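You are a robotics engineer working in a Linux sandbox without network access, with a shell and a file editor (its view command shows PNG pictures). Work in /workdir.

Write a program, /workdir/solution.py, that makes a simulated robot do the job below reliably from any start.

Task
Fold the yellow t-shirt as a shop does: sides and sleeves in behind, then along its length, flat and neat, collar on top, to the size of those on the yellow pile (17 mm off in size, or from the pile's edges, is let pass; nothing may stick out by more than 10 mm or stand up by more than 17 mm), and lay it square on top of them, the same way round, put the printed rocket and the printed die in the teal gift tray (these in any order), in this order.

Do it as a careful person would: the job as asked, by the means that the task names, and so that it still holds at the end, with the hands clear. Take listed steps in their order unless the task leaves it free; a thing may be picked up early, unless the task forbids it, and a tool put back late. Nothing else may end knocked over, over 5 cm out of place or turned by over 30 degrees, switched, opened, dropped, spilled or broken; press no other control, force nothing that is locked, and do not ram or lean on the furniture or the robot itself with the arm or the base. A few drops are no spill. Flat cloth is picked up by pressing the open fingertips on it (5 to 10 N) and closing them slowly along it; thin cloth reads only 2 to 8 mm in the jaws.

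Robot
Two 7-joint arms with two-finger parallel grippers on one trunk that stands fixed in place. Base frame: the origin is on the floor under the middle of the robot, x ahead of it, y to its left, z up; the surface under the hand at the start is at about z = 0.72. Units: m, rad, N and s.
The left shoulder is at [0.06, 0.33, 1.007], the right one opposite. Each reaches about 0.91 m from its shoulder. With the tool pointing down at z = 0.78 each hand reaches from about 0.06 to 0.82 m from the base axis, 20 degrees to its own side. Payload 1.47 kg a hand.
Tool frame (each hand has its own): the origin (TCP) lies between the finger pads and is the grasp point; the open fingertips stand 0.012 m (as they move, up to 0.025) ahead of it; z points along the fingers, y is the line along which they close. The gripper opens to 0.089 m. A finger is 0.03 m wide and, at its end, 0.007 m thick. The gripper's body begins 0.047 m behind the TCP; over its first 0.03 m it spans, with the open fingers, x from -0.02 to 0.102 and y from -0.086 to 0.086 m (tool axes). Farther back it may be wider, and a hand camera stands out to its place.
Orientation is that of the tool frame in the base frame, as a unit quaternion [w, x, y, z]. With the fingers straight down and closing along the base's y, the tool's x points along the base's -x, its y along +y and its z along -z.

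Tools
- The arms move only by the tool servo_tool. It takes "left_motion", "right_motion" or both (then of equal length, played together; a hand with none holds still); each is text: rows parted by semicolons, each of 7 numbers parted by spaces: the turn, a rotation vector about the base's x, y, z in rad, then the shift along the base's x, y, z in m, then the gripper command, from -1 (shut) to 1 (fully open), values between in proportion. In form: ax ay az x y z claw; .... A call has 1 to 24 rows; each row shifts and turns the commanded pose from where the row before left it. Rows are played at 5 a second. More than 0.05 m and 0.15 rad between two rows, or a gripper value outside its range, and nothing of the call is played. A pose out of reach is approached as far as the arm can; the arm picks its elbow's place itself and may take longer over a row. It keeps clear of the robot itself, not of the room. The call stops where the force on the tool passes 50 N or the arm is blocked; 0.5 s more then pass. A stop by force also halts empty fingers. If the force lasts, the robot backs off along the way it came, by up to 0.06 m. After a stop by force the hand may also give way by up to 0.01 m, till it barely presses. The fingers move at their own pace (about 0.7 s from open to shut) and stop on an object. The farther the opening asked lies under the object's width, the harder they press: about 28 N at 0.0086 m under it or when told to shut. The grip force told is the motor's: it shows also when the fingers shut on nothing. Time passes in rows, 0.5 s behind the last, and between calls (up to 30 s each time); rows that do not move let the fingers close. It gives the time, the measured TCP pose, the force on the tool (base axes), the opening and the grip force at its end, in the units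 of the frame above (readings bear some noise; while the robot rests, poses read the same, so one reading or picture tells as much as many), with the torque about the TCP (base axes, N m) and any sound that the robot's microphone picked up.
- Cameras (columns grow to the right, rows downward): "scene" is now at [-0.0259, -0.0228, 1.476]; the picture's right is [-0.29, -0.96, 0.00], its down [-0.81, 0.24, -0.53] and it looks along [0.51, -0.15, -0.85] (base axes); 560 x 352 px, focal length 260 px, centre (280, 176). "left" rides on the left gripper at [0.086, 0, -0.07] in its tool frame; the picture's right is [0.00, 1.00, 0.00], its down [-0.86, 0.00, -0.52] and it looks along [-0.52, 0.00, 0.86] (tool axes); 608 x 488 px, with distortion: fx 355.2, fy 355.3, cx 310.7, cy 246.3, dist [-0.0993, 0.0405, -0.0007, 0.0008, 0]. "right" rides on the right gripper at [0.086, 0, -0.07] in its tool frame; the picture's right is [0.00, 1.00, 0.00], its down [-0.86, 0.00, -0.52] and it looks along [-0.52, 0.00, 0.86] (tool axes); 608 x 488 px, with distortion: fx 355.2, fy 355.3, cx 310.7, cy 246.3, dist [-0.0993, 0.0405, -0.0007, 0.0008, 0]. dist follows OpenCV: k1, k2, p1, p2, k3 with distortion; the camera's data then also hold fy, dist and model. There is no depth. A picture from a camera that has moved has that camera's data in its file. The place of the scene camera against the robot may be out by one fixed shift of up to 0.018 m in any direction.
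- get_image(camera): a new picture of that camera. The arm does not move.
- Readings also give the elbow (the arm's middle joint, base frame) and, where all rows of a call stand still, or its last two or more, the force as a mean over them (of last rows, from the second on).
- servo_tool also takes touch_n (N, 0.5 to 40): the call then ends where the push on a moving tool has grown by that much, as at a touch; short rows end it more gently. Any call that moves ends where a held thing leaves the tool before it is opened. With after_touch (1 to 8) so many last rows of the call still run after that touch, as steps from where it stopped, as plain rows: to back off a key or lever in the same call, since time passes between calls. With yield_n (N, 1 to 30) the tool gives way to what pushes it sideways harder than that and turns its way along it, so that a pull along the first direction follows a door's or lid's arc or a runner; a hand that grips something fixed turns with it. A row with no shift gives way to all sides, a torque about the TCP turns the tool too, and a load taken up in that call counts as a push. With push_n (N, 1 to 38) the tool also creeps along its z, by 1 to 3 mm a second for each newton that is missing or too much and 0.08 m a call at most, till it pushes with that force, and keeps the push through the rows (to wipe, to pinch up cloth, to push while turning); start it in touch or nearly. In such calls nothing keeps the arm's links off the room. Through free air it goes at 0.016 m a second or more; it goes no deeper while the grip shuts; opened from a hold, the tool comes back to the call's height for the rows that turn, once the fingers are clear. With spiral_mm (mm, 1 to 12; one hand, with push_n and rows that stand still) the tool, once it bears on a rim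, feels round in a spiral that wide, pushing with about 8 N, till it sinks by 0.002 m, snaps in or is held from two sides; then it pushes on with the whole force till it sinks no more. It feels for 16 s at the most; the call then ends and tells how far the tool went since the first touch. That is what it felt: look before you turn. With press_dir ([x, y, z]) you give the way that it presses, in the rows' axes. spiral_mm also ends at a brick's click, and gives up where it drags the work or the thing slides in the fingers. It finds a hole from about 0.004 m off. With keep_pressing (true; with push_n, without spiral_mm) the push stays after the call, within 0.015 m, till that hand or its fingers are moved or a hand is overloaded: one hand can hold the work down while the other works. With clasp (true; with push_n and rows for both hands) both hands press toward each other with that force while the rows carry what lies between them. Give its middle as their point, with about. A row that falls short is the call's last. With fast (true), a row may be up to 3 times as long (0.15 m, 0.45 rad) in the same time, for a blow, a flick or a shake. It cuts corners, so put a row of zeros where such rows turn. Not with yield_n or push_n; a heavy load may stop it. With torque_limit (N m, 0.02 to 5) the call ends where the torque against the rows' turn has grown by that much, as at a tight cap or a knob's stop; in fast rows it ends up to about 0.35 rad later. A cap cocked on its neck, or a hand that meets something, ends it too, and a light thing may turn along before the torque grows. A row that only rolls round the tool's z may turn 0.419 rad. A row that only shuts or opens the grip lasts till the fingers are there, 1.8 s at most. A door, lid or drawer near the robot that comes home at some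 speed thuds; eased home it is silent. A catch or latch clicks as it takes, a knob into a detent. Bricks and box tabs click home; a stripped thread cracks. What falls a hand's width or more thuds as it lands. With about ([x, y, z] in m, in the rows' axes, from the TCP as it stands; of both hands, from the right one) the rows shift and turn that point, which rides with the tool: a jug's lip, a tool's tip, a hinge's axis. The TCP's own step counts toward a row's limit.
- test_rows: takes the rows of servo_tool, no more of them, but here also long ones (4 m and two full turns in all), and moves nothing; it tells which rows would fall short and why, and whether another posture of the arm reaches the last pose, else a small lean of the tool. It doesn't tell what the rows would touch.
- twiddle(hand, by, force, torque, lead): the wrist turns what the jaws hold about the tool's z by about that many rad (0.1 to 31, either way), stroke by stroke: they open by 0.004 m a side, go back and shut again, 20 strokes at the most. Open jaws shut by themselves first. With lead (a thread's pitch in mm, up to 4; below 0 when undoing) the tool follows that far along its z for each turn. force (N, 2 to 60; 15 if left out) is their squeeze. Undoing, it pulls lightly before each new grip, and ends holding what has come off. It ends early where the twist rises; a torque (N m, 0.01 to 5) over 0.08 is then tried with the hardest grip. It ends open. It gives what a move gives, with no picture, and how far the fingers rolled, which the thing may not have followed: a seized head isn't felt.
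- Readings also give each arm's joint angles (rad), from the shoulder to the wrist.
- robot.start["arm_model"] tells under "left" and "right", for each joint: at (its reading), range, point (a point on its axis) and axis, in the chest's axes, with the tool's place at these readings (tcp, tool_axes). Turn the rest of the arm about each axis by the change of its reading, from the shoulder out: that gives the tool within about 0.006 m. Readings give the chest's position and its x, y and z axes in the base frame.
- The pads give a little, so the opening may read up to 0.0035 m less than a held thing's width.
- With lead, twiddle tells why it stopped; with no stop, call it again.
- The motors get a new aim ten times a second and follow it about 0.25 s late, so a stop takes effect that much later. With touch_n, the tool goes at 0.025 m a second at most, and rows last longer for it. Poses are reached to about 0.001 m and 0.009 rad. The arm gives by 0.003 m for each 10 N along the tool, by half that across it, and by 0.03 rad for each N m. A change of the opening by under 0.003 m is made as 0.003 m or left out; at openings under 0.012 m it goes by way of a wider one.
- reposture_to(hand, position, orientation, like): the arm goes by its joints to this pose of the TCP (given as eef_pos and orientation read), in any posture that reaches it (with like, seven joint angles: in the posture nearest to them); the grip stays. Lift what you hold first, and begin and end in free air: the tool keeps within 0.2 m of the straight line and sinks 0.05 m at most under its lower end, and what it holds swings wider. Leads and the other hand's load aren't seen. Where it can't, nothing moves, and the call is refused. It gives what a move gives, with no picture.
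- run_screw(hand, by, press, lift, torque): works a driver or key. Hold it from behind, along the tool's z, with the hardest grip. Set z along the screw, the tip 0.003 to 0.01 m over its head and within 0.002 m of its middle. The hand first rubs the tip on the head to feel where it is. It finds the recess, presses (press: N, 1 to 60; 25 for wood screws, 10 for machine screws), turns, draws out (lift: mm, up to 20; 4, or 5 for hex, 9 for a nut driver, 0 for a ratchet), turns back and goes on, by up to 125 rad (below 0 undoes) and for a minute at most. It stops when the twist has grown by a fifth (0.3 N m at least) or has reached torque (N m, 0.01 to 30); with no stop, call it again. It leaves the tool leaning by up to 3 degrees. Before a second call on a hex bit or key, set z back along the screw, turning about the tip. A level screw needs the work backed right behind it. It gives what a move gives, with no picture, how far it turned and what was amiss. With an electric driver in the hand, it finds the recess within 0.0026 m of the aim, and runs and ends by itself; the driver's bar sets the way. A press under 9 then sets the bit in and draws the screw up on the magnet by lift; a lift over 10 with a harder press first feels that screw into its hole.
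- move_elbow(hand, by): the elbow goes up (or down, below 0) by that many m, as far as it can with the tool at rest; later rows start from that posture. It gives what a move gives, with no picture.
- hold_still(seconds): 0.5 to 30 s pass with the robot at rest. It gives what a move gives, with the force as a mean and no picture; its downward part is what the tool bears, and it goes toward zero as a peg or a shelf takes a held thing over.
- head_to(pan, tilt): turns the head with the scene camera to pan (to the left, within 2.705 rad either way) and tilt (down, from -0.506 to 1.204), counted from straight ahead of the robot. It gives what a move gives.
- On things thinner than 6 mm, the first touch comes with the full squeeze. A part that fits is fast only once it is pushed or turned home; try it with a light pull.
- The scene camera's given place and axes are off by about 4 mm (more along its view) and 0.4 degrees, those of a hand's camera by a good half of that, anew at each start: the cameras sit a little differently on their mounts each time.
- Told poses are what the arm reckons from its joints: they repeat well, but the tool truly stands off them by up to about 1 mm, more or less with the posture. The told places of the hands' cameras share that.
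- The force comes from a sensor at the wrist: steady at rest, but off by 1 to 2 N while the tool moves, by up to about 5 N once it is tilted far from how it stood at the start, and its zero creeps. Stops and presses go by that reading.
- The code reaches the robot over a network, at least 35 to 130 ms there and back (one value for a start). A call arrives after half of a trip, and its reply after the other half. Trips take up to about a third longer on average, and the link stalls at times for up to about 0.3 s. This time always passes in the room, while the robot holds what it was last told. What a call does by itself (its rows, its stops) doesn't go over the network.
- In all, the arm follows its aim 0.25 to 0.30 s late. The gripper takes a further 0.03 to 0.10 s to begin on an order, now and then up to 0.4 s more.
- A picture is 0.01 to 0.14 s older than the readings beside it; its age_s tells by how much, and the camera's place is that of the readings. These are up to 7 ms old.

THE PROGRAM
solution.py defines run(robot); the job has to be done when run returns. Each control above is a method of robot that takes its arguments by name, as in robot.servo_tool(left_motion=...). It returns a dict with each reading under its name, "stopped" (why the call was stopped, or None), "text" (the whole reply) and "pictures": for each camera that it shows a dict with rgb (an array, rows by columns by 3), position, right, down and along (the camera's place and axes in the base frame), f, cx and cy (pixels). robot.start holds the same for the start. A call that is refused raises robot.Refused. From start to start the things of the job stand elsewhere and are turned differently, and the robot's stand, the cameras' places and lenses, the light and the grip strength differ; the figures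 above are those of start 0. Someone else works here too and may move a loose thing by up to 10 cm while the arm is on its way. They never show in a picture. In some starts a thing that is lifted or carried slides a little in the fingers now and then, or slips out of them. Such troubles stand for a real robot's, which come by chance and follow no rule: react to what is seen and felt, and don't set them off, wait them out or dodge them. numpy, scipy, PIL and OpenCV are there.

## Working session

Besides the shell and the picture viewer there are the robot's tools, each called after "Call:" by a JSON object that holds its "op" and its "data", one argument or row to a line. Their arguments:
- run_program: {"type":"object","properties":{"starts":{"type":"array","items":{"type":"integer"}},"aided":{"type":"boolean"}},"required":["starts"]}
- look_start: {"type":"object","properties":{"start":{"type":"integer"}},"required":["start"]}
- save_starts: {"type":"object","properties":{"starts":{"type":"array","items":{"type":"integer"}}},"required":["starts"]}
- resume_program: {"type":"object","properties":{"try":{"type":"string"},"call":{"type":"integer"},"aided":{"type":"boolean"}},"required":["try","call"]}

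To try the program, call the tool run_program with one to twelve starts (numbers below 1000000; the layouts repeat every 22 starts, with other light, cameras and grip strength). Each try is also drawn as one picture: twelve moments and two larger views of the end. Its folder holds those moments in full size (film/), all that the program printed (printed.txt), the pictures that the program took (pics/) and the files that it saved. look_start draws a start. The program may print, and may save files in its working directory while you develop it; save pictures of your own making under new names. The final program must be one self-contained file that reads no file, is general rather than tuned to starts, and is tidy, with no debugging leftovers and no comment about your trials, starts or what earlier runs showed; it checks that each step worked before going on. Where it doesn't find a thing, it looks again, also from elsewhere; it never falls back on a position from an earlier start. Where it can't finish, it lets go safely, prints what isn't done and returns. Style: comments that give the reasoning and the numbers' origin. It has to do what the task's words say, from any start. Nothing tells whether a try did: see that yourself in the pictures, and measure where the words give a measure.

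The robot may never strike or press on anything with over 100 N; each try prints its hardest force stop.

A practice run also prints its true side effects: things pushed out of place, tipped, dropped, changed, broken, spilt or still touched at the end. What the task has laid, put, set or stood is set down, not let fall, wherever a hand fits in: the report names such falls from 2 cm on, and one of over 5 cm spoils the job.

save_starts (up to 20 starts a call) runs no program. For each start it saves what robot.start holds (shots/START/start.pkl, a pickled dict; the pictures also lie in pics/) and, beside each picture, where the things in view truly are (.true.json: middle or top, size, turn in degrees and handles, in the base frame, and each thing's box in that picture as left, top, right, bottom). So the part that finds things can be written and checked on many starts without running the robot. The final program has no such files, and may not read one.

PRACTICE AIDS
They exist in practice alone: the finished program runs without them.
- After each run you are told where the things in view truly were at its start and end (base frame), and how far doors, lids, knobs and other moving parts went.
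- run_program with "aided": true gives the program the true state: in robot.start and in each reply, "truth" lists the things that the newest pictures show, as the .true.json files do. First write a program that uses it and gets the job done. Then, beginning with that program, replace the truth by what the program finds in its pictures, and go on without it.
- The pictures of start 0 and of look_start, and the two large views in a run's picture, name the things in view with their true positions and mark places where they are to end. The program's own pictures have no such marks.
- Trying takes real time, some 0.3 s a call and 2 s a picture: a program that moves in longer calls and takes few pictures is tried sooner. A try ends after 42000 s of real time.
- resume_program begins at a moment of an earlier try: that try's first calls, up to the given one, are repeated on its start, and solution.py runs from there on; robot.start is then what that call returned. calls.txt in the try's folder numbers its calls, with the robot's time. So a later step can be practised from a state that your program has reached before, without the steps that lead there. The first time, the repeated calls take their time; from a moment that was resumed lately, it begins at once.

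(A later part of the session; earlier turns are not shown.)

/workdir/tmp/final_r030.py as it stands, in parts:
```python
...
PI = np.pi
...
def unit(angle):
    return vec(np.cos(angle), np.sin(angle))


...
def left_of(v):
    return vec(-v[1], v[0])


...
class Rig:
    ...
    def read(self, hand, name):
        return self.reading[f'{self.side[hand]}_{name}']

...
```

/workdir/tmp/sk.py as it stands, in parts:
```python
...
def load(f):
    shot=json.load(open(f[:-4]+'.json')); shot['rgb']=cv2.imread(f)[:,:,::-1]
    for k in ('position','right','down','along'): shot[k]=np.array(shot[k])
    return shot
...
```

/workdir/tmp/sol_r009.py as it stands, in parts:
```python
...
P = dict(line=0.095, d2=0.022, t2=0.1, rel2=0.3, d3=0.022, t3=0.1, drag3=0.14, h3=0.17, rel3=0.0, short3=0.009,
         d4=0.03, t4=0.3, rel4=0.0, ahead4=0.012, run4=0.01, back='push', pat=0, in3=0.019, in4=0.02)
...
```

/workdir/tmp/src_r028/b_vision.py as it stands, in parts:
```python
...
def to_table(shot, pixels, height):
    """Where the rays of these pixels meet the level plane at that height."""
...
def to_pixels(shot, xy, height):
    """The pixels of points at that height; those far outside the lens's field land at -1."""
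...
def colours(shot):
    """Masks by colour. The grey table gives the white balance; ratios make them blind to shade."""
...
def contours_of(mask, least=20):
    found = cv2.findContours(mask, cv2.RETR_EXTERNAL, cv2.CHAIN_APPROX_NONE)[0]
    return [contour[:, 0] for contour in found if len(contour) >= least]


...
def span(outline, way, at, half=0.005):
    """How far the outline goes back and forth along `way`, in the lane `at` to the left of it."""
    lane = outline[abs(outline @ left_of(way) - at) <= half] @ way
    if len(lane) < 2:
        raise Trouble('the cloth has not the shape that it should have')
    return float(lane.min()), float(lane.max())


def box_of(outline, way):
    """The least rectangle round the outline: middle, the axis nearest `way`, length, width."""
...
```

View /workdir/tmp/c.png

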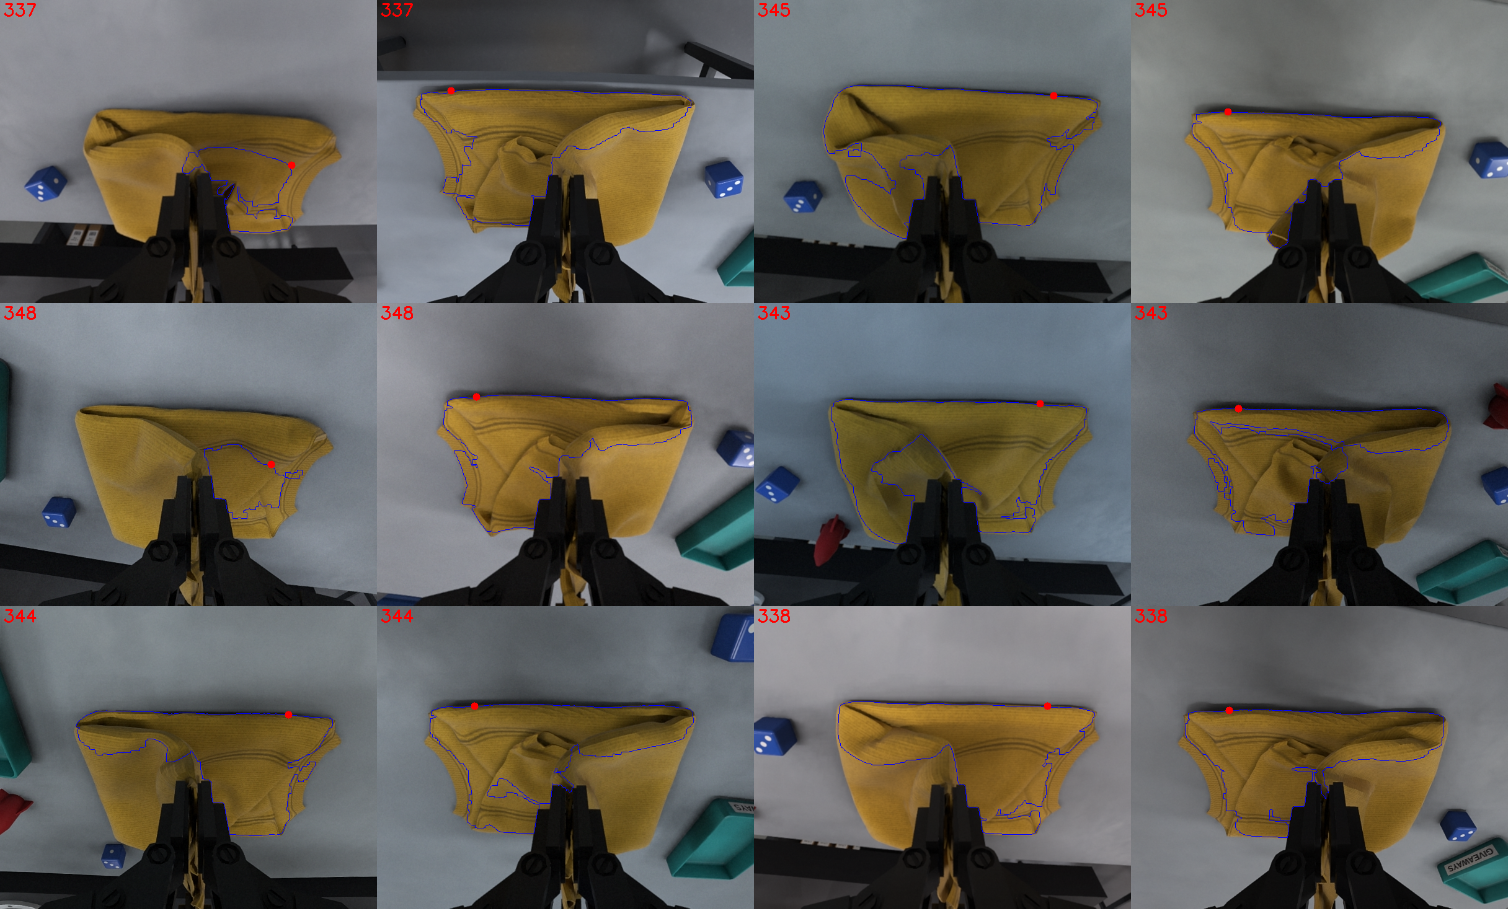

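```bash
cd /workdir; grep -n "def colours" -A45 src/b_vision.py; grep -n "def yellow_outline" -A30 src/b_vision.py; sed -n 415,510p src/c_steps.py
```

```text
32:def colours(shot):
33-    """Masks by colour. The grey table gives the white balance; ratios make them blind to shade."""
34-    if 'colours' not in shot:
35-        rgb = cv2.GaussianBlur(shot['rgb'].astype(np.float32), (0, 0), 0.8) + 3
36-        greyish = (rgb.min(2) > 0.65 * rgb.max(2)) & (rgb.min(2) > 45)
37-        if greyish.mean() > 0.03:
38-            grey = np.median(rgb[greyish], axis=0)
39-            rgb *= grey.mean() / grey
40-        r, g, b = np.moveaxis(rgb, 2, 0)
41-        # The shirts have blue/green near 0.27 and wood near 0.5. Halfway to grey, 0.6, is where
42-        # a blurred edge truly lies, so the wider test counts next to the narrow one.
43-        warm = (g > 0.6 * r) & (g < 1.05 * r) & (r > 35)
44-        sure = cv2.morphologyEx((warm & (b < 0.42 * g)).astype(np.uint8), cv2.MORPH_OPEN, np.ones((3, 3)))
45-        masks = {'yellow': warm & (b < 0.6 * g) & (cv2.dilate(sure, np.ones((7, 7))) > 0),
46-                 'print': (b > 0.95 * r) & (b > 1.08 * g),
47-                 'rocket': (r > 1.9 * g) & (r > 1.9 * b) & (r > 25),
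48-                 'die': (b > 1.28 * r) & (b > 1.2 * g) & (b > 25),
49-                 'tray': (g > 1.3 * r) & (b > 1.2 * r) & (b < 1.2 * g) & (g > 20),
50-                 'grey': rgb.min(2) > 0.75 * rgb.max(2)}
51-        shot['colours'] = {name: mask.astype(np.uint8) for name, mask in masks.items()}
52-    return shot['colours']
53-
54-
55-def contours_of(mask, least=20):
56-    found = cv2.findContours(mask, cv2.RETR_EXTERNAL, cv2.CHAIN_APPROX_NONE)[0]
57-    return [contour[:, 0] for contour in found if len(contour) >= least]
58-
59-
60-def clear_of_fingers(shot):
61-    """The part of a hand camera's picture in which the wide open fingers never stand."""
62-    rows, columns = shot['rgb'].shape[:2]
63-    finger = vec((.20, .59), (.32, .59), (.35, .74), (.27, 1), (0, 1), (0, .87), (.11, .79))
64-    fingers = [(corners * (columns, rows)).astype(np.int32) for corners in (finger, (1.02, 0) + finger * (-1, 1))]
65-    return cv2.fillPoly(np.ones((rows, columns), np.uint8), fingers, 0)
66-
67-
68-def area_of(outline):
69-    return cv2.contourArea(outline.astype(np.float32))
70-
71-
72-def depth_inside(outline, xy):
73-    """How far the point lies inside the outline; below 0 outside."""
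74-    return cv2.pointPolygonTest(outline.astype(np.float32), (float(xy[0]), float(xy[1])), True)
75-
76-
77-def yellow_outline(shot, near, height, within=0.08):
77:def yellow_outline(shot, near, height, within=0.08):
78-    """The outline, on the table, of the yellow thing at that place."""
79-    outlines = [to_table(shot, contour, height) for contour in contours_of(colours(shot)['yellow'], 150)]
80-    best = max(outlines, key=lambda outline: depth_inside(outline, near), default=None)
81-    if best is None or depth_inside(best, near) < -within:
82-        raise Trouble('no yellow cloth is seen where it should lie')
83-    return best
84-
85-
86-def yellow_area(shot, middle, way, length, width):
87-    """How much of this patch of the table shows yellow."""
88-    steps = np.linspace(-0.5, 0.5, 61)
89-    points = middle + steps[:, None, None] * way * length + steps[None, :, None] * left_of(way) * width
90-    yellow = colours(shot)['yellow'].astype(np.float32)
91-    return length * width * float(cv2.remap(yellow, to_pixels(shot, points, 0.002), None, cv2.INTER_LINEAR).mean())
92-
93-
94-def lies_there(shot, colour, outline, height, around):
95-    """Whether, within 0.1 of that place, a thing still fills its outline and no more. Left out are
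96-    the lower part of the picture, where the fingers are, and 12 mm on either side of the outline."""
97-    steps = np.linspace(-0.1, 0.1, 21)
98-    points = around + np.stack(np.meshgrid(steps, steps), -1).reshape(-1, 2)
99-    rows, columns = shot['rgb'].shape[:2]
100-    wrong = []
101-    for point, (column, row) in zip(points, to_pixels(shot, points, height).astype(int)):
102-        depth = depth_inside(outline, point)
103-        if abs(depth) > 0.012 and 0 < column < columns and 0 < row < 0.55 * rows:
104-            wrong.append(colours(shot)['grey' if depth > 0 else colour][row, column] > 0)
105-    return sum(wrong) <= 0.12 * len(wrong)
106-
107-
TOWING_SKEW = 0.05          # towing also turns a hem that lies on top by this angle against the half below
WIDE = 0.05                 # four layers or more spring up in the opening jaws, and narrower ones would drag them


def fold_in_length(rig, layout, middle, along):
    """Turns the inner end over onto the outer one; gives the middle of the result and its way outward."""
    collar_inner = layout.collar_inner
    outline = see_cloth(rig, middle + vec(0.01, 0), 0.008, 0.42, azimuth(left_of(along)))[1]
    s = outline @ along
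    near, near_way = fit_side(outline, along, s.min() + 0.05, s.max() - 0.05, 0)
    far, far_way = fit_side(outline, along, s.min() + 0.05, s.max() - 0.05, 1)
    along = unit(azimuth(near_way + far_way))
    away = left_of(along)
    if abs((far - near) @ away - WIDTH) > 0.035:
        raise Trouble('the sides are not folded in to the width of the pile')
    # At the shoulders the turned-in flaps end 0.03 short of the collar's tips, so the pinch goes deeper.
    depth = 0.057 if collar_inner else 0.031
    pair = take_corners(rig, outline, along, depth, {INNER: azimuth(away), OUTER: azimuth(-away)}, 4, 0.24, wanted=3.3)
    pair.half += 0.003      # a slack end would sag into a crease
    stub = pair.middle @ along - (outline @ along).min()
    # The fold comes to lie 0.05 behind where the hands are, and the finger that tows it needs 0.045
    # more. Where something stands there, all that follows is done farther out.
    room = gap_to_box(layout.small_things(), pair.middle, along, 0, 0.08)
    start = pair.middle + along * np.clip(0.095 - room, 0, 0.035)
    skew = wrap(pair.angle - azimuth(-away))

    def station(base, ahead, height, over, lean=0.0, splay=0.1, nearer=0.0, turn=0.0):
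        """`over` goes from -1 to 1 as the end turns over, which mirrors the line of the hands."""
        return (base + along * ahead - away * nearer, height, azimuth(-away) - skew * over + turn,
                along * lean - away * 3 * nearer, splay)

    # Drawing the shirt inward first brings its outer end within the inner hand's reach. The raised
    # half then hangs slack. Its upper sleeve droops and swings toward the far side; from hands that
    # pass nearer to the robot, it still lands inside.
    nearer = 0.035 if collar_inner else 0.0
    carry(rig, pair.paths(station(start, -0.01, 0.07, -1), station(start, -0.06, 0.135, -1),
                          station(start, -0.14, 0.17, -1, splay=0.15, nearer=0.2 * nearer)), step=0.035)
    goal, top = (start + along * 0.17, 0.2) if collar_inner else (start + along * 0.162, 0.192)
    carry(rig, pair.paths(station(goal, -0.25, top, 0, nearer=nearer),
                          station(goal, -0.18, top - 0.024, 0.3, nearer=nearer),
                          station(goal, -0.11, 0.1, 1, nearer=0.4 * nearer)), step=0.04)

    # Each hand's camera now sees the outer end and its own side of it.
    seen = {hand: yellow_outline(rig.picture(hand), goal - along * 0.04, 0.008) for hand in HANDS}
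    end = max((outline @ along).max() for outline in seen.values())
    sides = span(seen[OUTER], away, 0.05 - end)[0], span(seen[INNER], away, 0.05 - end)[1]
    past = COLLAR_PAST_HEM['collar on top'] if collar_inner else -COLLAR_PAST_HEM['hem on top']
    turn = 0.0 if collar_inner else -TOWING_SKEW
    goal = along * (end + past - stub) + away * np.mean(sides)
    low = [station(goal, -0.03, 0.05, 1, -0.15, turn=turn), station(goal, 0, 0.026, 1, -0.3, turn=turn)]
    if collar_inner:
        carry(rig, pair.paths(low.pop(0)), step=0.03)
        # The side itself is straight to 3 mm. A sleeve that has swung past it is lifted, drawn inward and laid
        # anew: once only, and not high, or the other sleeve falls out. The cloth lags, so the hands overshoot.
        if bulge(rig.picture(INNER), along * end + away * sides[1], along) > 0.004:
            low[:0] = [station(goal, ahead, height, 1, nearer=aside) for ahead, height, aside in
                       ((-0.07, 0.08, 0.03), (-0.11, 0.115, 0.055), (-0.065, 0.07, 0.025), (-0.03, 0.05, -0.015))]
    carry(rig, pair.paths(*low), step=0.03)
    let_go(rig, {hand: along for hand in HANDS}, min(stub + 0.006, 0.052), gap=WIDE)
    return goal - along * 0.1, along


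# ----------------------------------------------------------------------------------- the pile

def see_pile(rig, near, collar=None, height=PILE_TOP - 0.008):
    """The pile from straight above, where its sides add nothing to its outline."""
    for _ in range(3):
        shot, outline = see_cloth(rig, near, height, 0.38, azimuth(near - SHOULDER[OUTER]), 0.45)
        middle = box_of(outline, unit(0))[0]
        if norm(middle - near) < 0.03:
            break
        near = middle
    mark = print_of(shot, outline, height)
    if mark is None:
        raise Trouble('no print is seen on top of the pile')
    # The neck leaves the collar's end bare, so the print lies toward the fold.
    return Pile(*box_of(outline, middle - mark if collar is None else collar), mark)


def see_folded(rig, middle, way):
    """The folded shirt on the table: its outline, and its box, whose axis lies nearest to `way`."""
    outline = see_cloth(rig, middle + vec(0.01, 0), 0.009, 0.36, azimuth(middle - SHOULDER[OUTER]), 0.4)[1]
    box = box_of(outline, way)
    if max(abs(box[2] - PILE_LENGTH), abs(box[3] - PILE_WIDTH)) > 0.045:
        raise Trouble('the shirt is not folded to the size of those on the pile')
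    return outline, box


def gap_to_box(points, middle, axis, length, width):
    """How far the nearest of the points is outside the rectangle; below 0 inside."""
    gaps = abs((points - middle) @ np.stack([axis, left_of(axis)], 1)) - (length / 2, width / 2)
    return float((np.linalg.norm(np.maximum(gaps, 0), axis=1) + np.minimum(gaps.max(1), 0)).min())


def misfit(hand, q):
    """By how much the pose is too far for the arm, and by how much too near."""
```

```bash
cd /workdir; cat tmp/sd.py; grep -n "yellow_outline\|colours(" src/*.py; grep -n "COLLAR_PAST_HEM" src/*.py
```

```text
import sys, glob
sys.argv,args=sys.argv[:1],sys.argv[1:]
exec(open('/workdir/tmp/sk.py').read().split("if __name__")[0])
tiles=[]
for d in args[1:]:
    d='runs/'+d; P=sorted(glob.glob(d+'/pics/*.png'))
    i=[k for k,f in enumerate(P) if 'left' in f and 70<int(f.split('/')[-1][:3])<100][0]
    s0=load(P[i-1]); o0=yellow_outline(s0,to_table(s0,[[310,170]],0)[0],.008,.2); along=box_of(o0,unit(-PI/2))[1]; away=left_of(along)
    s2=load(P[i+2]); o2=yellow_outline(s2,to_table(s2,[[310,170]],0)[0],.009,.2); e2=(o2@along).max()
    near=o2[np.argmax(o2@along)]*0+along*(e2-.05)+away*np.mean(span(o2,away,.05-e2))
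    seen=[];ims=[]
    for f in P[i:i+2]:
        s=load(f); o=yellow_outline(s,near,.008); seen.append(o)
    end=max((o@along).max() for o in seen)
    sides=span(seen[1],away,.05-end)[0],span(seen[0],away,.05-end)[1]
    print(d[-3:],'sides %.3f %.3f w %.0f'%(*sides,1e3*(sides[1]-sides[0])),'end %+.0f'%(1e3*(end-e2)),'after: shoulders-sides',np.round(1e3*(np.array(span(o2,away,.028-e2))-sides)), 'after .05',np.round(1e3*(np.array(span(o2,away,.05-e2))-sides)),'before w at .05 %.0f'%(1e3*np.ptp(span(o0,away,.05-(o0@along).max()))))
    for f,o,t in zip(P[i:i+2],seen,sides[::-1]):
        s=load(f); im=s['rgb'][:,:,::-1].copy()
        cv2.polylines(im,[to_pixels(s,o,.008).astype(np.int32)],True,(255,0,0),1)
        p=to_pixels(s,(along*(end-.05)+away*t)[None],.008)[0].astype(int); cv2.circle(im,tuple(map(int,p)),6,(0,0,255),-1)
        cv2.putText(im,d[-3:],(5,25),0,.9,(0,0,255),2); tiles.append(cv2.resize(im,None,fx=.62,fy=.62))
cv2.imwrite(args[0],np.vstack([np.hstack(tiles[i:i+4]) for i in range(0,min(len(tiles),12)//4*4,4)]))
src/b_vision.py:32:def colours(shot):
src/b_vision.py:77:def yellow_outline(shot, near, height, within=0.08):
src/b_vision.py:79:    outlines = [to_table(shot, contour, height) for contour in contours_of(colours(shot)['yellow'], 150)]
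src/b_vision.py:90:    yellow = colours(shot)['yellow'].astype(np.float32)
src/b_vision.py:104:            wrong.append(colours(shot)['grey' if depth > 0 else colour][row, column] > 0)
src/b_vision.py:116:        yellow = cv2.remap(colours(shot)['yellow'].astype(np.float32), pixels, None, cv2.INTER_LINEAR)
src/b_vision.py:207:    inside = np.zeros_like(colours(shot)['print'])
src/b_vision.py:209:    rows, columns = np.nonzero(cv2.erode(inside, np.ones((9, 9))) & colours(shot)['print'])
src/b_vision.py:220:    masks = colours(shot)
src/c_steps.py:81:        return shot, yellow_outline(shot, near, height)
src/c_steps.py:83:        near = yellow_outline(rig.look((near + vec(0.45, -0.3)) / 2, 0.55), near, height, 0.25).mean(0)
src/c_steps.py:85:    return shot, yellow_outline(shot, near, height)
src/c_steps.py:304:    outline = yellow_outline(rig.picture(OUTER), shirt.centre + draw, 0.004)
src/c_steps.py:360:        outline = yellow_outline(shot, middle - 0.01 * left_of(along), 0.008)
src/c_steps.py:458:    seen = {hand: yellow_outline(rig.picture(hand), goal - along * 0.04, 0.008) for hand in HANDS}
src/dry4.py:4:    global see_folded, pinch, yellow_area, print_of, yellow_outline
src/exp.py:12:    return float(cv2.remap(colours(shot)['yellow'].astype(np.float32), px, None, cv2.INTER_LINEAR).mean())
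src/exp2.py:41:    seen = {hand: yellow_outline(rig.picture(hand), goal - along * 0.04, 0.008) for hand in HANDS}
src/c_steps.py:414:COLLAR_PAST_HEM = {'collar on top': 0.04, 'hem on top': 0.039}
src/c_steps.py:461:    past = COLLAR_PAST_HEM['collar on top'] if collar_inner else -COLLAR_PAST_HEM['hem on top']
src/c_steps.py:730:    depth = COLLAR_PAST_HEM['hem on top'] + 0.046 if pile.collar[0] > 0 else COLLAR_PAST_HEM['collar on top'] + 0.032
src/exp2.py:44:    past = COLLAR_PAST_HEM['collar on top'] if collar_inner else -COLLAR_PAST_HEM['hem on top']
```

```bash
cd /workdir; grep -n "def bulge" -A22 src/*.py | head -40; grep -n "def span" -A14 src/b_vision.py; sed -n 1,30p tmp/sk.py; ls runs | grep -E "^(028|029|030|026)" | tr '\n' ' '
cat > tmp/sd2.py <<'E'
import sys, glob
sys.argv,args=sys.argv[:1],sys.argv[1:]
exec(open('/workdir/tmp/sk.py').read().split("if __name__")[0])
tiles=[]
for d in args[1:]:
    d='runs/'+d; P=sorted(glob.glob(d+'/pics/*.png'))
    i=[k for k,f in enumerate(P) if 'left' in f and 70<int(f.split('/')[-1][:3])<100][0]
    for f in P[i:i+2]:
        s=load(f)
        rgb = cv2.GaussianBlur(s['rgb'].astype(np.float32), (0, 0), 0.8) + 3
        greyish = (rgb.min(2) > 0.65 * rgb.max(2)) & (rgb.min(2) > 45)
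        gr=np.median(rgb[greyish],axis=0)
        if greyish.mean()>.03: rgb*=gr.mean()/gr
        r,g,b=np.moveaxis(rgb,2,0)
        print(d[-3:],f[-10:],'greyish %.2f'%greyish.mean(),gr)
        im=s['rgb'][:,:,::-1].copy(); cv2.putText(im,d[-3:],(5,25),0,.9,(0,0,255),2)
        q=cv2.applyColorMap(np.clip((b/g-.2)/.8*255,0,255).astype(np.uint8),cv2.COLORMAP_JET)
        tiles+= [cv2.resize(x,None,fx=.62,fy=.62) for x in (im,q)]
cv2.imwrite(args[0],np.vstack([np.hstack(tiles[i:i+4]) for i in range(0,len(tiles),4)]))
E
python3 tmp/sd2.py tmp/c.png 030_start337 030_start345 030_start348 030_start343
```

```text
src/c_steps.py:356:def bulge(shot, corner, along):
src/c_steps.py-357-    """How far anything sticks out from the far side of the cloth, in the stretch before that corner."""
src/c_steps.py-358-    middle = corner - 0.095 * along
src/c_steps.py-359-    try:
src/c_steps.py-360-        outline = yellow_outline(shot, middle - 0.01 * left_of(along), 0.008)
src/c_steps.py-361-        point, way = fit_side(outline, along, middle @ along - 0.065, middle @ along + 0.065, 1)
src/c_steps.py-362-    except Trouble:     # the folded shirt is looked over afterwards
src/c_steps.py-363-        return 0.0
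src/c_steps.py-364-    return float(((outline[abs((outline - middle) @ along) < 0.065] - point) @ left_of(way)).max())
src/c_steps.py-365-
src/c_steps.py-366-
src/c_steps.py-367-def arc(q, end, height, rise, lean):
src/c_steps.py-368-    """Half a turn of a flap: from q up by `rise` and over to `end`."""
src/c_steps.py-369-    path = []
src/c_steps.py-370-    for angle in np.linspace(0, PI, 9)[1:]:
src/c_steps.py-371-        part = (1 - np.cos(angle)) / 2
src/c_steps.py-372-        path.append(shifted(q, (end - q[:2]) * part, up=(height - q[2]) * part + rise * abs(np.sin(angle)) ** 0.8,
src/c_steps.py-373-                            lean=q[4:6] + (lean - q[4:6]) * part))
src/c_steps.py-374-    return path
src/c_steps.py-375-
src/c_steps.py-376-
src/c_steps.py-377-def fold_second_side(rig, layout, middle, along):
src/c_steps.py-378-    """Turns the far side and its sleeve over the back, by the hem's corner and the sleeve's tip."""
142:def span(outline, way, at, half=0.005):
143-    """How far the outline goes back and forth along `way`, in the lane `at` to the left of it."""
144-    lane = outline[abs(outline @ left_of(way) - at) <= half] @ way
145-    if len(lane) < 2:
146-        raise Trouble('the cloth has not the shape that it should have')
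147-    return float(lane.min()), float(lane.max())
148-
149-
150-def box_of(outline, way):
151-    """The least rectangle round the outline: middle, the axis nearest `way`, length, width."""
152-    angle = np.radians(cv2.minAreaRect((outline * 1000).astype(np.float32))[2])
153-    axis = max((unit(angle + i * PI / 2) for i in range(4)), key=lambda axis: axis @ way)
154-    s, t = outline @ axis, outline @ left_of(axis)
155-    middle = axis * (s.min() + s.max()) / 2 + left_of(axis) * (t.min() + t.max()) / 2
156-    return middle, axis, float(np.ptp(s)), float(np.ptp(t))
import sys, glob, json, numpy as np, cv2
exec(open('/workdir/src/a_rig.py').read()); exec(open('/workdir/src/b_vision.py').read())
def load(f):
    shot=json.load(open(f[:-4]+'.json')); shot['rgb']=cv2.imread(f)[:,:,::-1]
    for k in ('position','right','down','along'): shot[k]=np.array(shot[k])
    return shot
def top(f,way0,px=260,half=.14,h=.012):
    shot=load(f); c=to_table(shot,[[310,170]],h)[0]
    o=yellow_outline(shot,c,h,.2); c,way,L,W=box_of(o,way0)
    u=np.linspace(half,-half,px); g=c+u[:,None,None]*way+u[None,:,None]*left_of(way)
    im=cv2.remap(shot['rgb'][:,:,::-1].copy(),to_pixels(shot,g,h),None,cv2.INTER_CUBIC).astype(float)
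    im=np.clip(im*(170/np.percentile(im,85)),0,255); im=np.clip(im+1.0*(im-cv2.GaussianBlur(im,(0,0),4)),0,255).astype(np.uint8)
    cv2.putText(im,'%s %.0fx%.0f a%.0f'%(f.split('start')[1][:3],L*1e3,W*1e3,np.degrees(azimuth(way))),(3,13),0,.45,(0,0,255),1); return im
if __name__=='__main__':
    cols=[]
    for d in sys.argv[2:]:
        d='runs/'+d; P=sorted(glob.glob(d+'/pics/*.png'))
        i=[k for k,f in enumerate(P) if 'left' in f and 70<int(f.split('/')[-1][:3])<100][0]
        cols.append(np.vstack([top(P[i-1],unit(-PI/2),half=.24,h=.008),top(P[i+2],unit(PI/2)),top(P[i+4],unit(0))]))
    n=7
    while len(cols)%n: cols.append(np.zeros_like(cols[0]))
    cv2.imwrite(sys.argv[1],np.vstack([np.hstack(cols[i:i+n]) for i in range(0,len(cols),n)]))
026_start264 026_start266 026_start268 026_start270 026_start272 026_start273 026_start277 026_start279 026_start281 026_start282 026_start283 026_start284 028_start286 028_start288 028_start289 028_start290 028_start293 028_start295 028_start296 028_start297 028_start302 028_start303 028_start305 028_start306 029_start308 029_start309 029_start310 029_start313 029_start315 029_start317 029_start319 029_start320 029_start324 029_start325 029_start327 029_start328 030_start333 030_start334 030_start336 030_start337 030_start338 030_start340 030_start343 030_start344 030_start345 030_start347 030_start348 030_start351 337 2_left.png greyish 0.58 [134.27844 135.5018  141.82687]
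337 _right.png greyish 0.57 [119.4311  123.89264 131.49179]
345 9_left.png greyish 0.53 [112.02468  120.834045 125.37916 ]
345 _right.png greyish 0.64 [131.16194 134.40211 132.58615]
348 9_left.png greyish 0.60 [127.08077 134.0737  142.22993]
348 _right.png greyish 0.59 [132.43799 134.09303 140.55374]
343 7_left.png greyish 0.54 [105.01984 121.76697 137.17032]
343 _right.png greyish 0.61 [89.60067  94.830444 99.85151 ]
```

View /workdir/tmp/c.png

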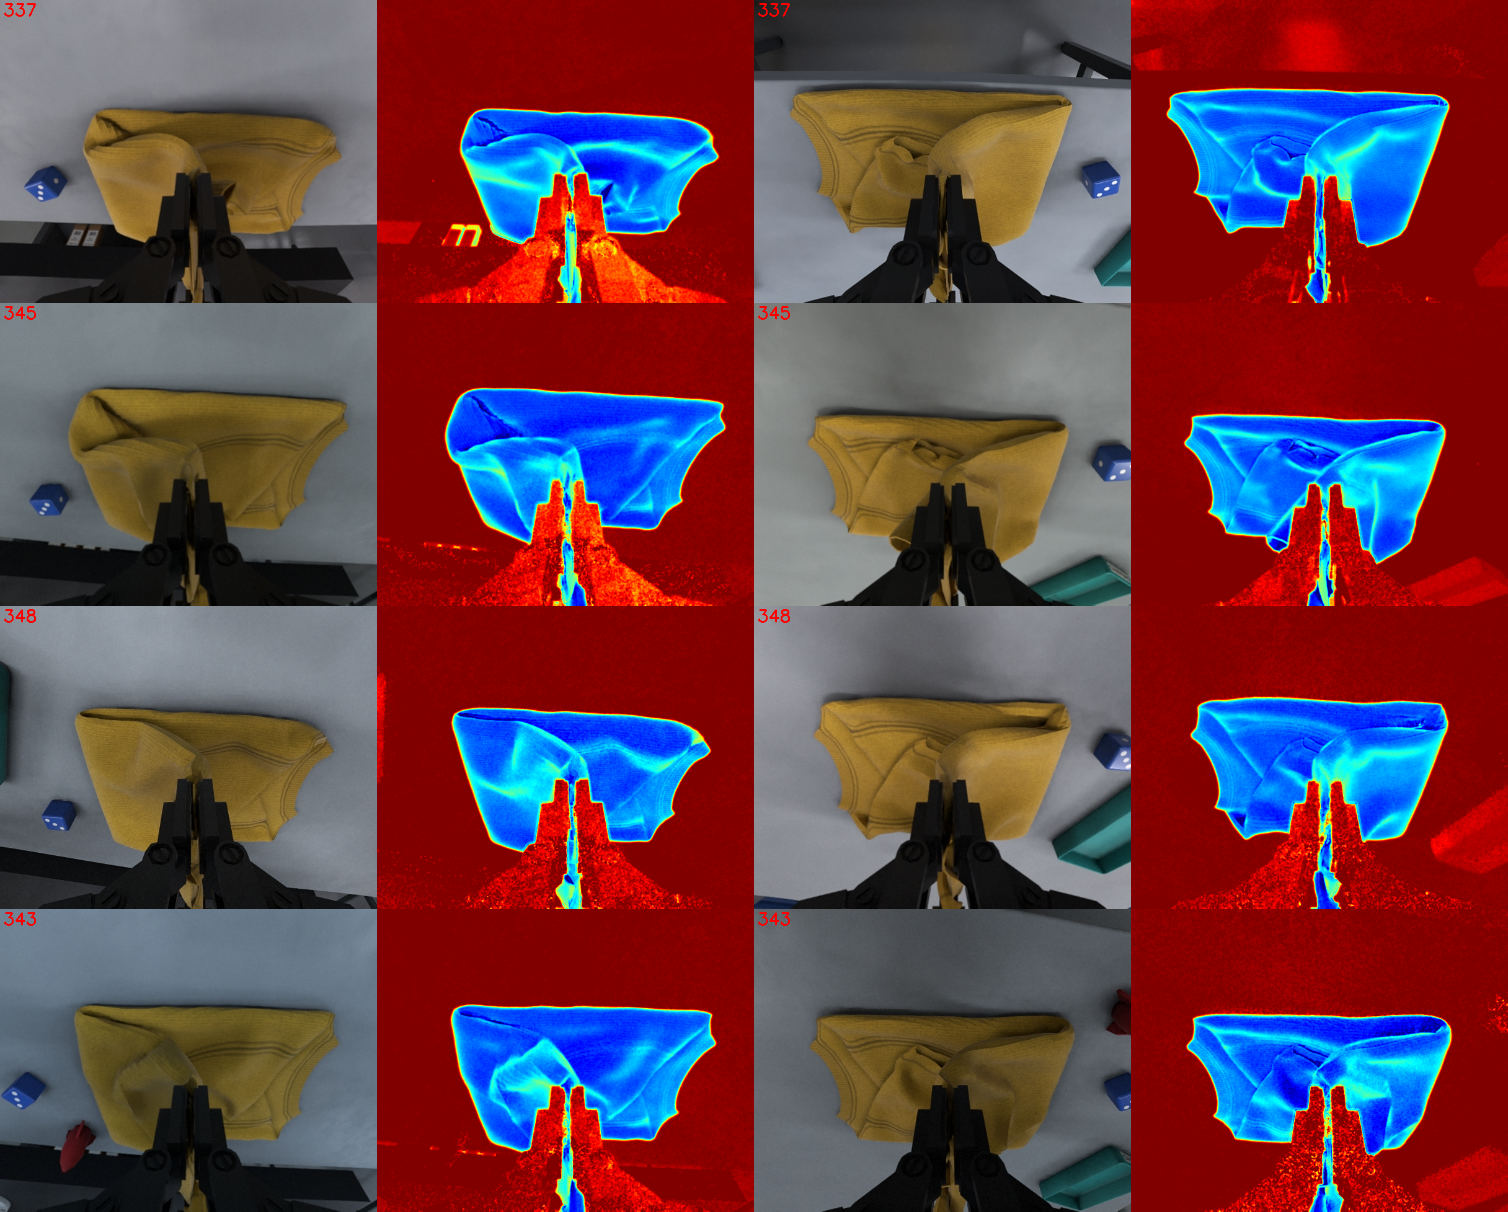

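```bash
cd /workdir; cat > tmp/edit30.py <<'E'
def sub(path,pairs):
    s=open(path).read()
    for a,b in pairs:
        assert s.count(a)==1,(a,s.count(a))
        s=s.replace(a,b)
    open(path,'w').write(s)
sub('src/b_vision.py',[
("""        masks = {'yellow': warm & (b < 0.6 * g) & (cv2.dilate(sure, np.ones((7, 7))) > 0),
""","""        masks = {'yellow': warm & (b < 0.6 * g) & (cv2.dilate(sure, np.ones((7, 7))) > 0),
                 'sheen': warm & (b < 0.66 * g),     # seen close and aslant the cloth pales, to 0.55
"""),
("def yellow_outline(shot, near, height, within=0.08):","def yellow_outline(shot, near, height, within=0.08, colour='yellow'):"),
("contours_of(colours(shot)['yellow'], 150)]","contours_of(colours(shot)[colour], 150)]"),
])
E
python3 tmp/edit30.py
cat > tmp/sd.py <<'E'
import sys, glob
sys.argv,args=sys.argv[:1],sys.argv[1:]
exec(open('/workdir/tmp/sk.py').read().split("if __name__")[0])
tiles=[]
for d in args[1:]:
    d='runs/'+d; P=sorted(glob.glob(d+'/pics/*.png'))
    i=[k for k,f in enumerate(P) if 'left' in f and 70<int(f.split('/')[-1][:3])<100][0]
    s0=load(P[i-1]); o0=yellow_outline(s0,to_table(s0,[[310,170]],0)[0],.008,.2); along=box_of(o0,unit(-PI/2))[1]; away=left_of(along)
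    s2=load(P[i+2]); o2=yellow_outline(s2,to_table(s2,[[310,170]],0)[0],.009,.2); e2=(o2@along).max()
    near=along*(e2-.05)+away*np.mean(span(o2,away,.05-e2))
    line=d[-3:]
    for col in ('yellow','sheen'):
        seen=[yellow_outline(load(f),near,.008,colour=col) for f in P[i:i+2]]
        end=max((o@along).max() for o in seen)
        sides=span(seen[1],away,.05-end)[0],span(seen[0],away,.05-end)[1]
        line+=' | w %3.0f end %+3.0f (I %+3.0f O %+3.0f) mid %+3.0f'%(1e3*(sides[1]-sides[0]),1e3*(end-e2),*[1e3*((o@along).max()-e2) for o in seen],1e3*(np.mean(sides)-np.mean(span(o2,away,.028-e2))))
    print(line,'| before w %.0f'%(1e3*np.ptp(span(o0,away,.05-(o0@along).max()))),'folded L %.0f W %.0f'%tuple(1e3*np.array(box_of(o2,along)[2:])))
    for f,o,t in zip(P[i:i+2],seen,sides[::-1]):
        s=load(f); im=s['rgb'][:,:,::-1].copy()
        cv2.polylines(im,[to_pixels(s,o,.008).astype(np.int32)],True,(255,0,0),2)
        p=to_pixels(s,(along*(end-.05)+away*t)[None],.008)[0].astype(int); cv2.circle(im,tuple(map(int,p)),6,(0,0,255),-1)
        cv2.putText(im,d[-3:],(5,25),0,.9,(0,0,255),2); tiles.append(cv2.resize(im,None,fx=.42,fy=.42))
cv2.imwrite(args[0],np.vstack([np.hstack(tiles[i:i+6]) for i in range(0,min(len(tiles),30)//6*6,6)]))
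E
F=""; for d in $(ls runs | grep -E "^(030|029|028|026)" | sort -r); do s=${d##*start}; case $((s%22)) in 0|1|5|7|8|11|12|13|14|15|18|19|21) F="$F $d";; esac; done; echo $F > tmp/F.txt; python3 tmp/sd.py tmp/c.png $F
```

```text
351 | w 178 end  -0 (I  -2 O  -0) mid  +1 | w 179 end  +0 (I  -1 O  +0) mid  +1 | before w 178 folded L 236 W 190
348 | w 123 end  -7 (I -18 O  -7) mid -28 | w 178 end  +1 (I  +1 O  -7) mid  -0 | before w 173 folded L 232 W 205
345 | w 167 end -24 (I -24 O -32) mid  -2 | w 168 end -17 (I -17 O -19) mid  -1 | before w 172 folded L 236 W 189
344 | w 173 end -13 (I -17 O -13) mid  +5 | w 172 end  -0 (I  -2 O  -0) mid  +5 | before w 175 folded L 243 W 186
343 | w 180 end -15 (I -15 O -17) mid  -3 | w 181 end  -3 (I  -3 O  -5) mid  -2 | before w 182 folded L 245 W 188
338 | w 177 end -15 (I -17 O -15) mid  -2 | w 177 end  -3 (I  -3 O  -3) mid  -2 | before w 181 folded L 241 W 186
337 | w 122 end  -1 (I -19 O  -1) mid -34 | w 177 end  +1 (I  -1 O  +1) mid  -6 | before w 176 folded L 236 W 213
327 | w 178 end  -4 (I  -4 O -13) mid  -1 | w 180 end  -3 (I  -3 O  -7) mid  -1 | before w 178 folded L 232 W 184
320 | w 170 end  -1 (I  -1 O -10) mid  +3 | w 171 end  +2 (I  +2 O  -2) mid  +3 | before w 173 folded L 235 W 187
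319 | w 178 end  -3 (I -16 O  -3) mid  -2 | w 178 end  +0 (I  +0 O  -1) mid  -1 | before w 179 folded L 231 W 189
315 | w 173 end -20 (I -20 O -22) mid  +3 | w 172 end  -5 (I  -5 O  -7) mid  +3 | before w 170 folded L 240 W 184
313 | w 177 end  +0 (I  +0 O -13) mid  -0 | w 178 end  +1 (I  +1 O  -3) mid  -0 | before w 178 folded L 228 W 185
309 | w 184 end  +4 (I  +4 O  -7) mid  -2 | w 184 end  +4 (I  +4 O  -6) mid  -2 | before w 177 folded L 232 W 196
308 | w 186 end  -5 (I  -5 O -15) mid  +0 | w 188 end  -2 (I  -2 O  -7) mid  -0 | before w 183 folded L 240 W 189
305 | w 176 end -10 (I -18 O -10) mid  +3 | w 174 end  -1 (I  -1 O  -2) mid  +3 | before w 171 folded L 243 W 186
297 | w 173 end  -6 (I  -6 O -14) mid  +2 | w 174 end  -6 (I  -6 O  -9) mid  +2 | before w 177 folded L 234 W 187
293 | w 180 end  -7 (I -10 O  -7) mid  -3 | w 180 end  -2 (I  -2 O  -7) mid  -3 | before w 175 folded L 236 W 196
286 | w 181 end -15 (I -16 O -15) mid  -1 | w 181 end  -5 (I -12 O  -5) mid  -1 | before w 180 folded L 243 W 189
283 | w 181 end -15 (I -15 O -15) mid  +3 | w 181 end  -2 (I  -2 O  -3) mid  +3 | before w 180 folded L 240 W 185
282 | w 179 end  -9 (I  -9 O -20) mid  +3 | w 180 end  -4 (I  -4 O  -6) mid  +3 | before w 176 folded L 233 W 185
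279 | w 181 end -13 (I -14 O -13) mid  +2 | w 180 end  +2 (I  +2 O  -1) mid  +2 | before w 178 folded L 242 W 186
277 | w 187 end  +0 (I  +0 O  -7) mid  -0 | w 187 end  +1 (I  +1 O  -4) mid  -0 | before w 181 folded L 234 W 185
272 | w 181 end  -5 (I  -5 O -15) mid  -6 | w 182 end  -4 (I  -4 O  -7) mid  -6 | before w 179 folded L 232 W 188
264 | w 168 end  +1 (I  -7 O  +1) mid  +4 | w 168 end  +9 (I  +9 O  +3) mid  +4 | before w 168 folded L 238 W 184
```

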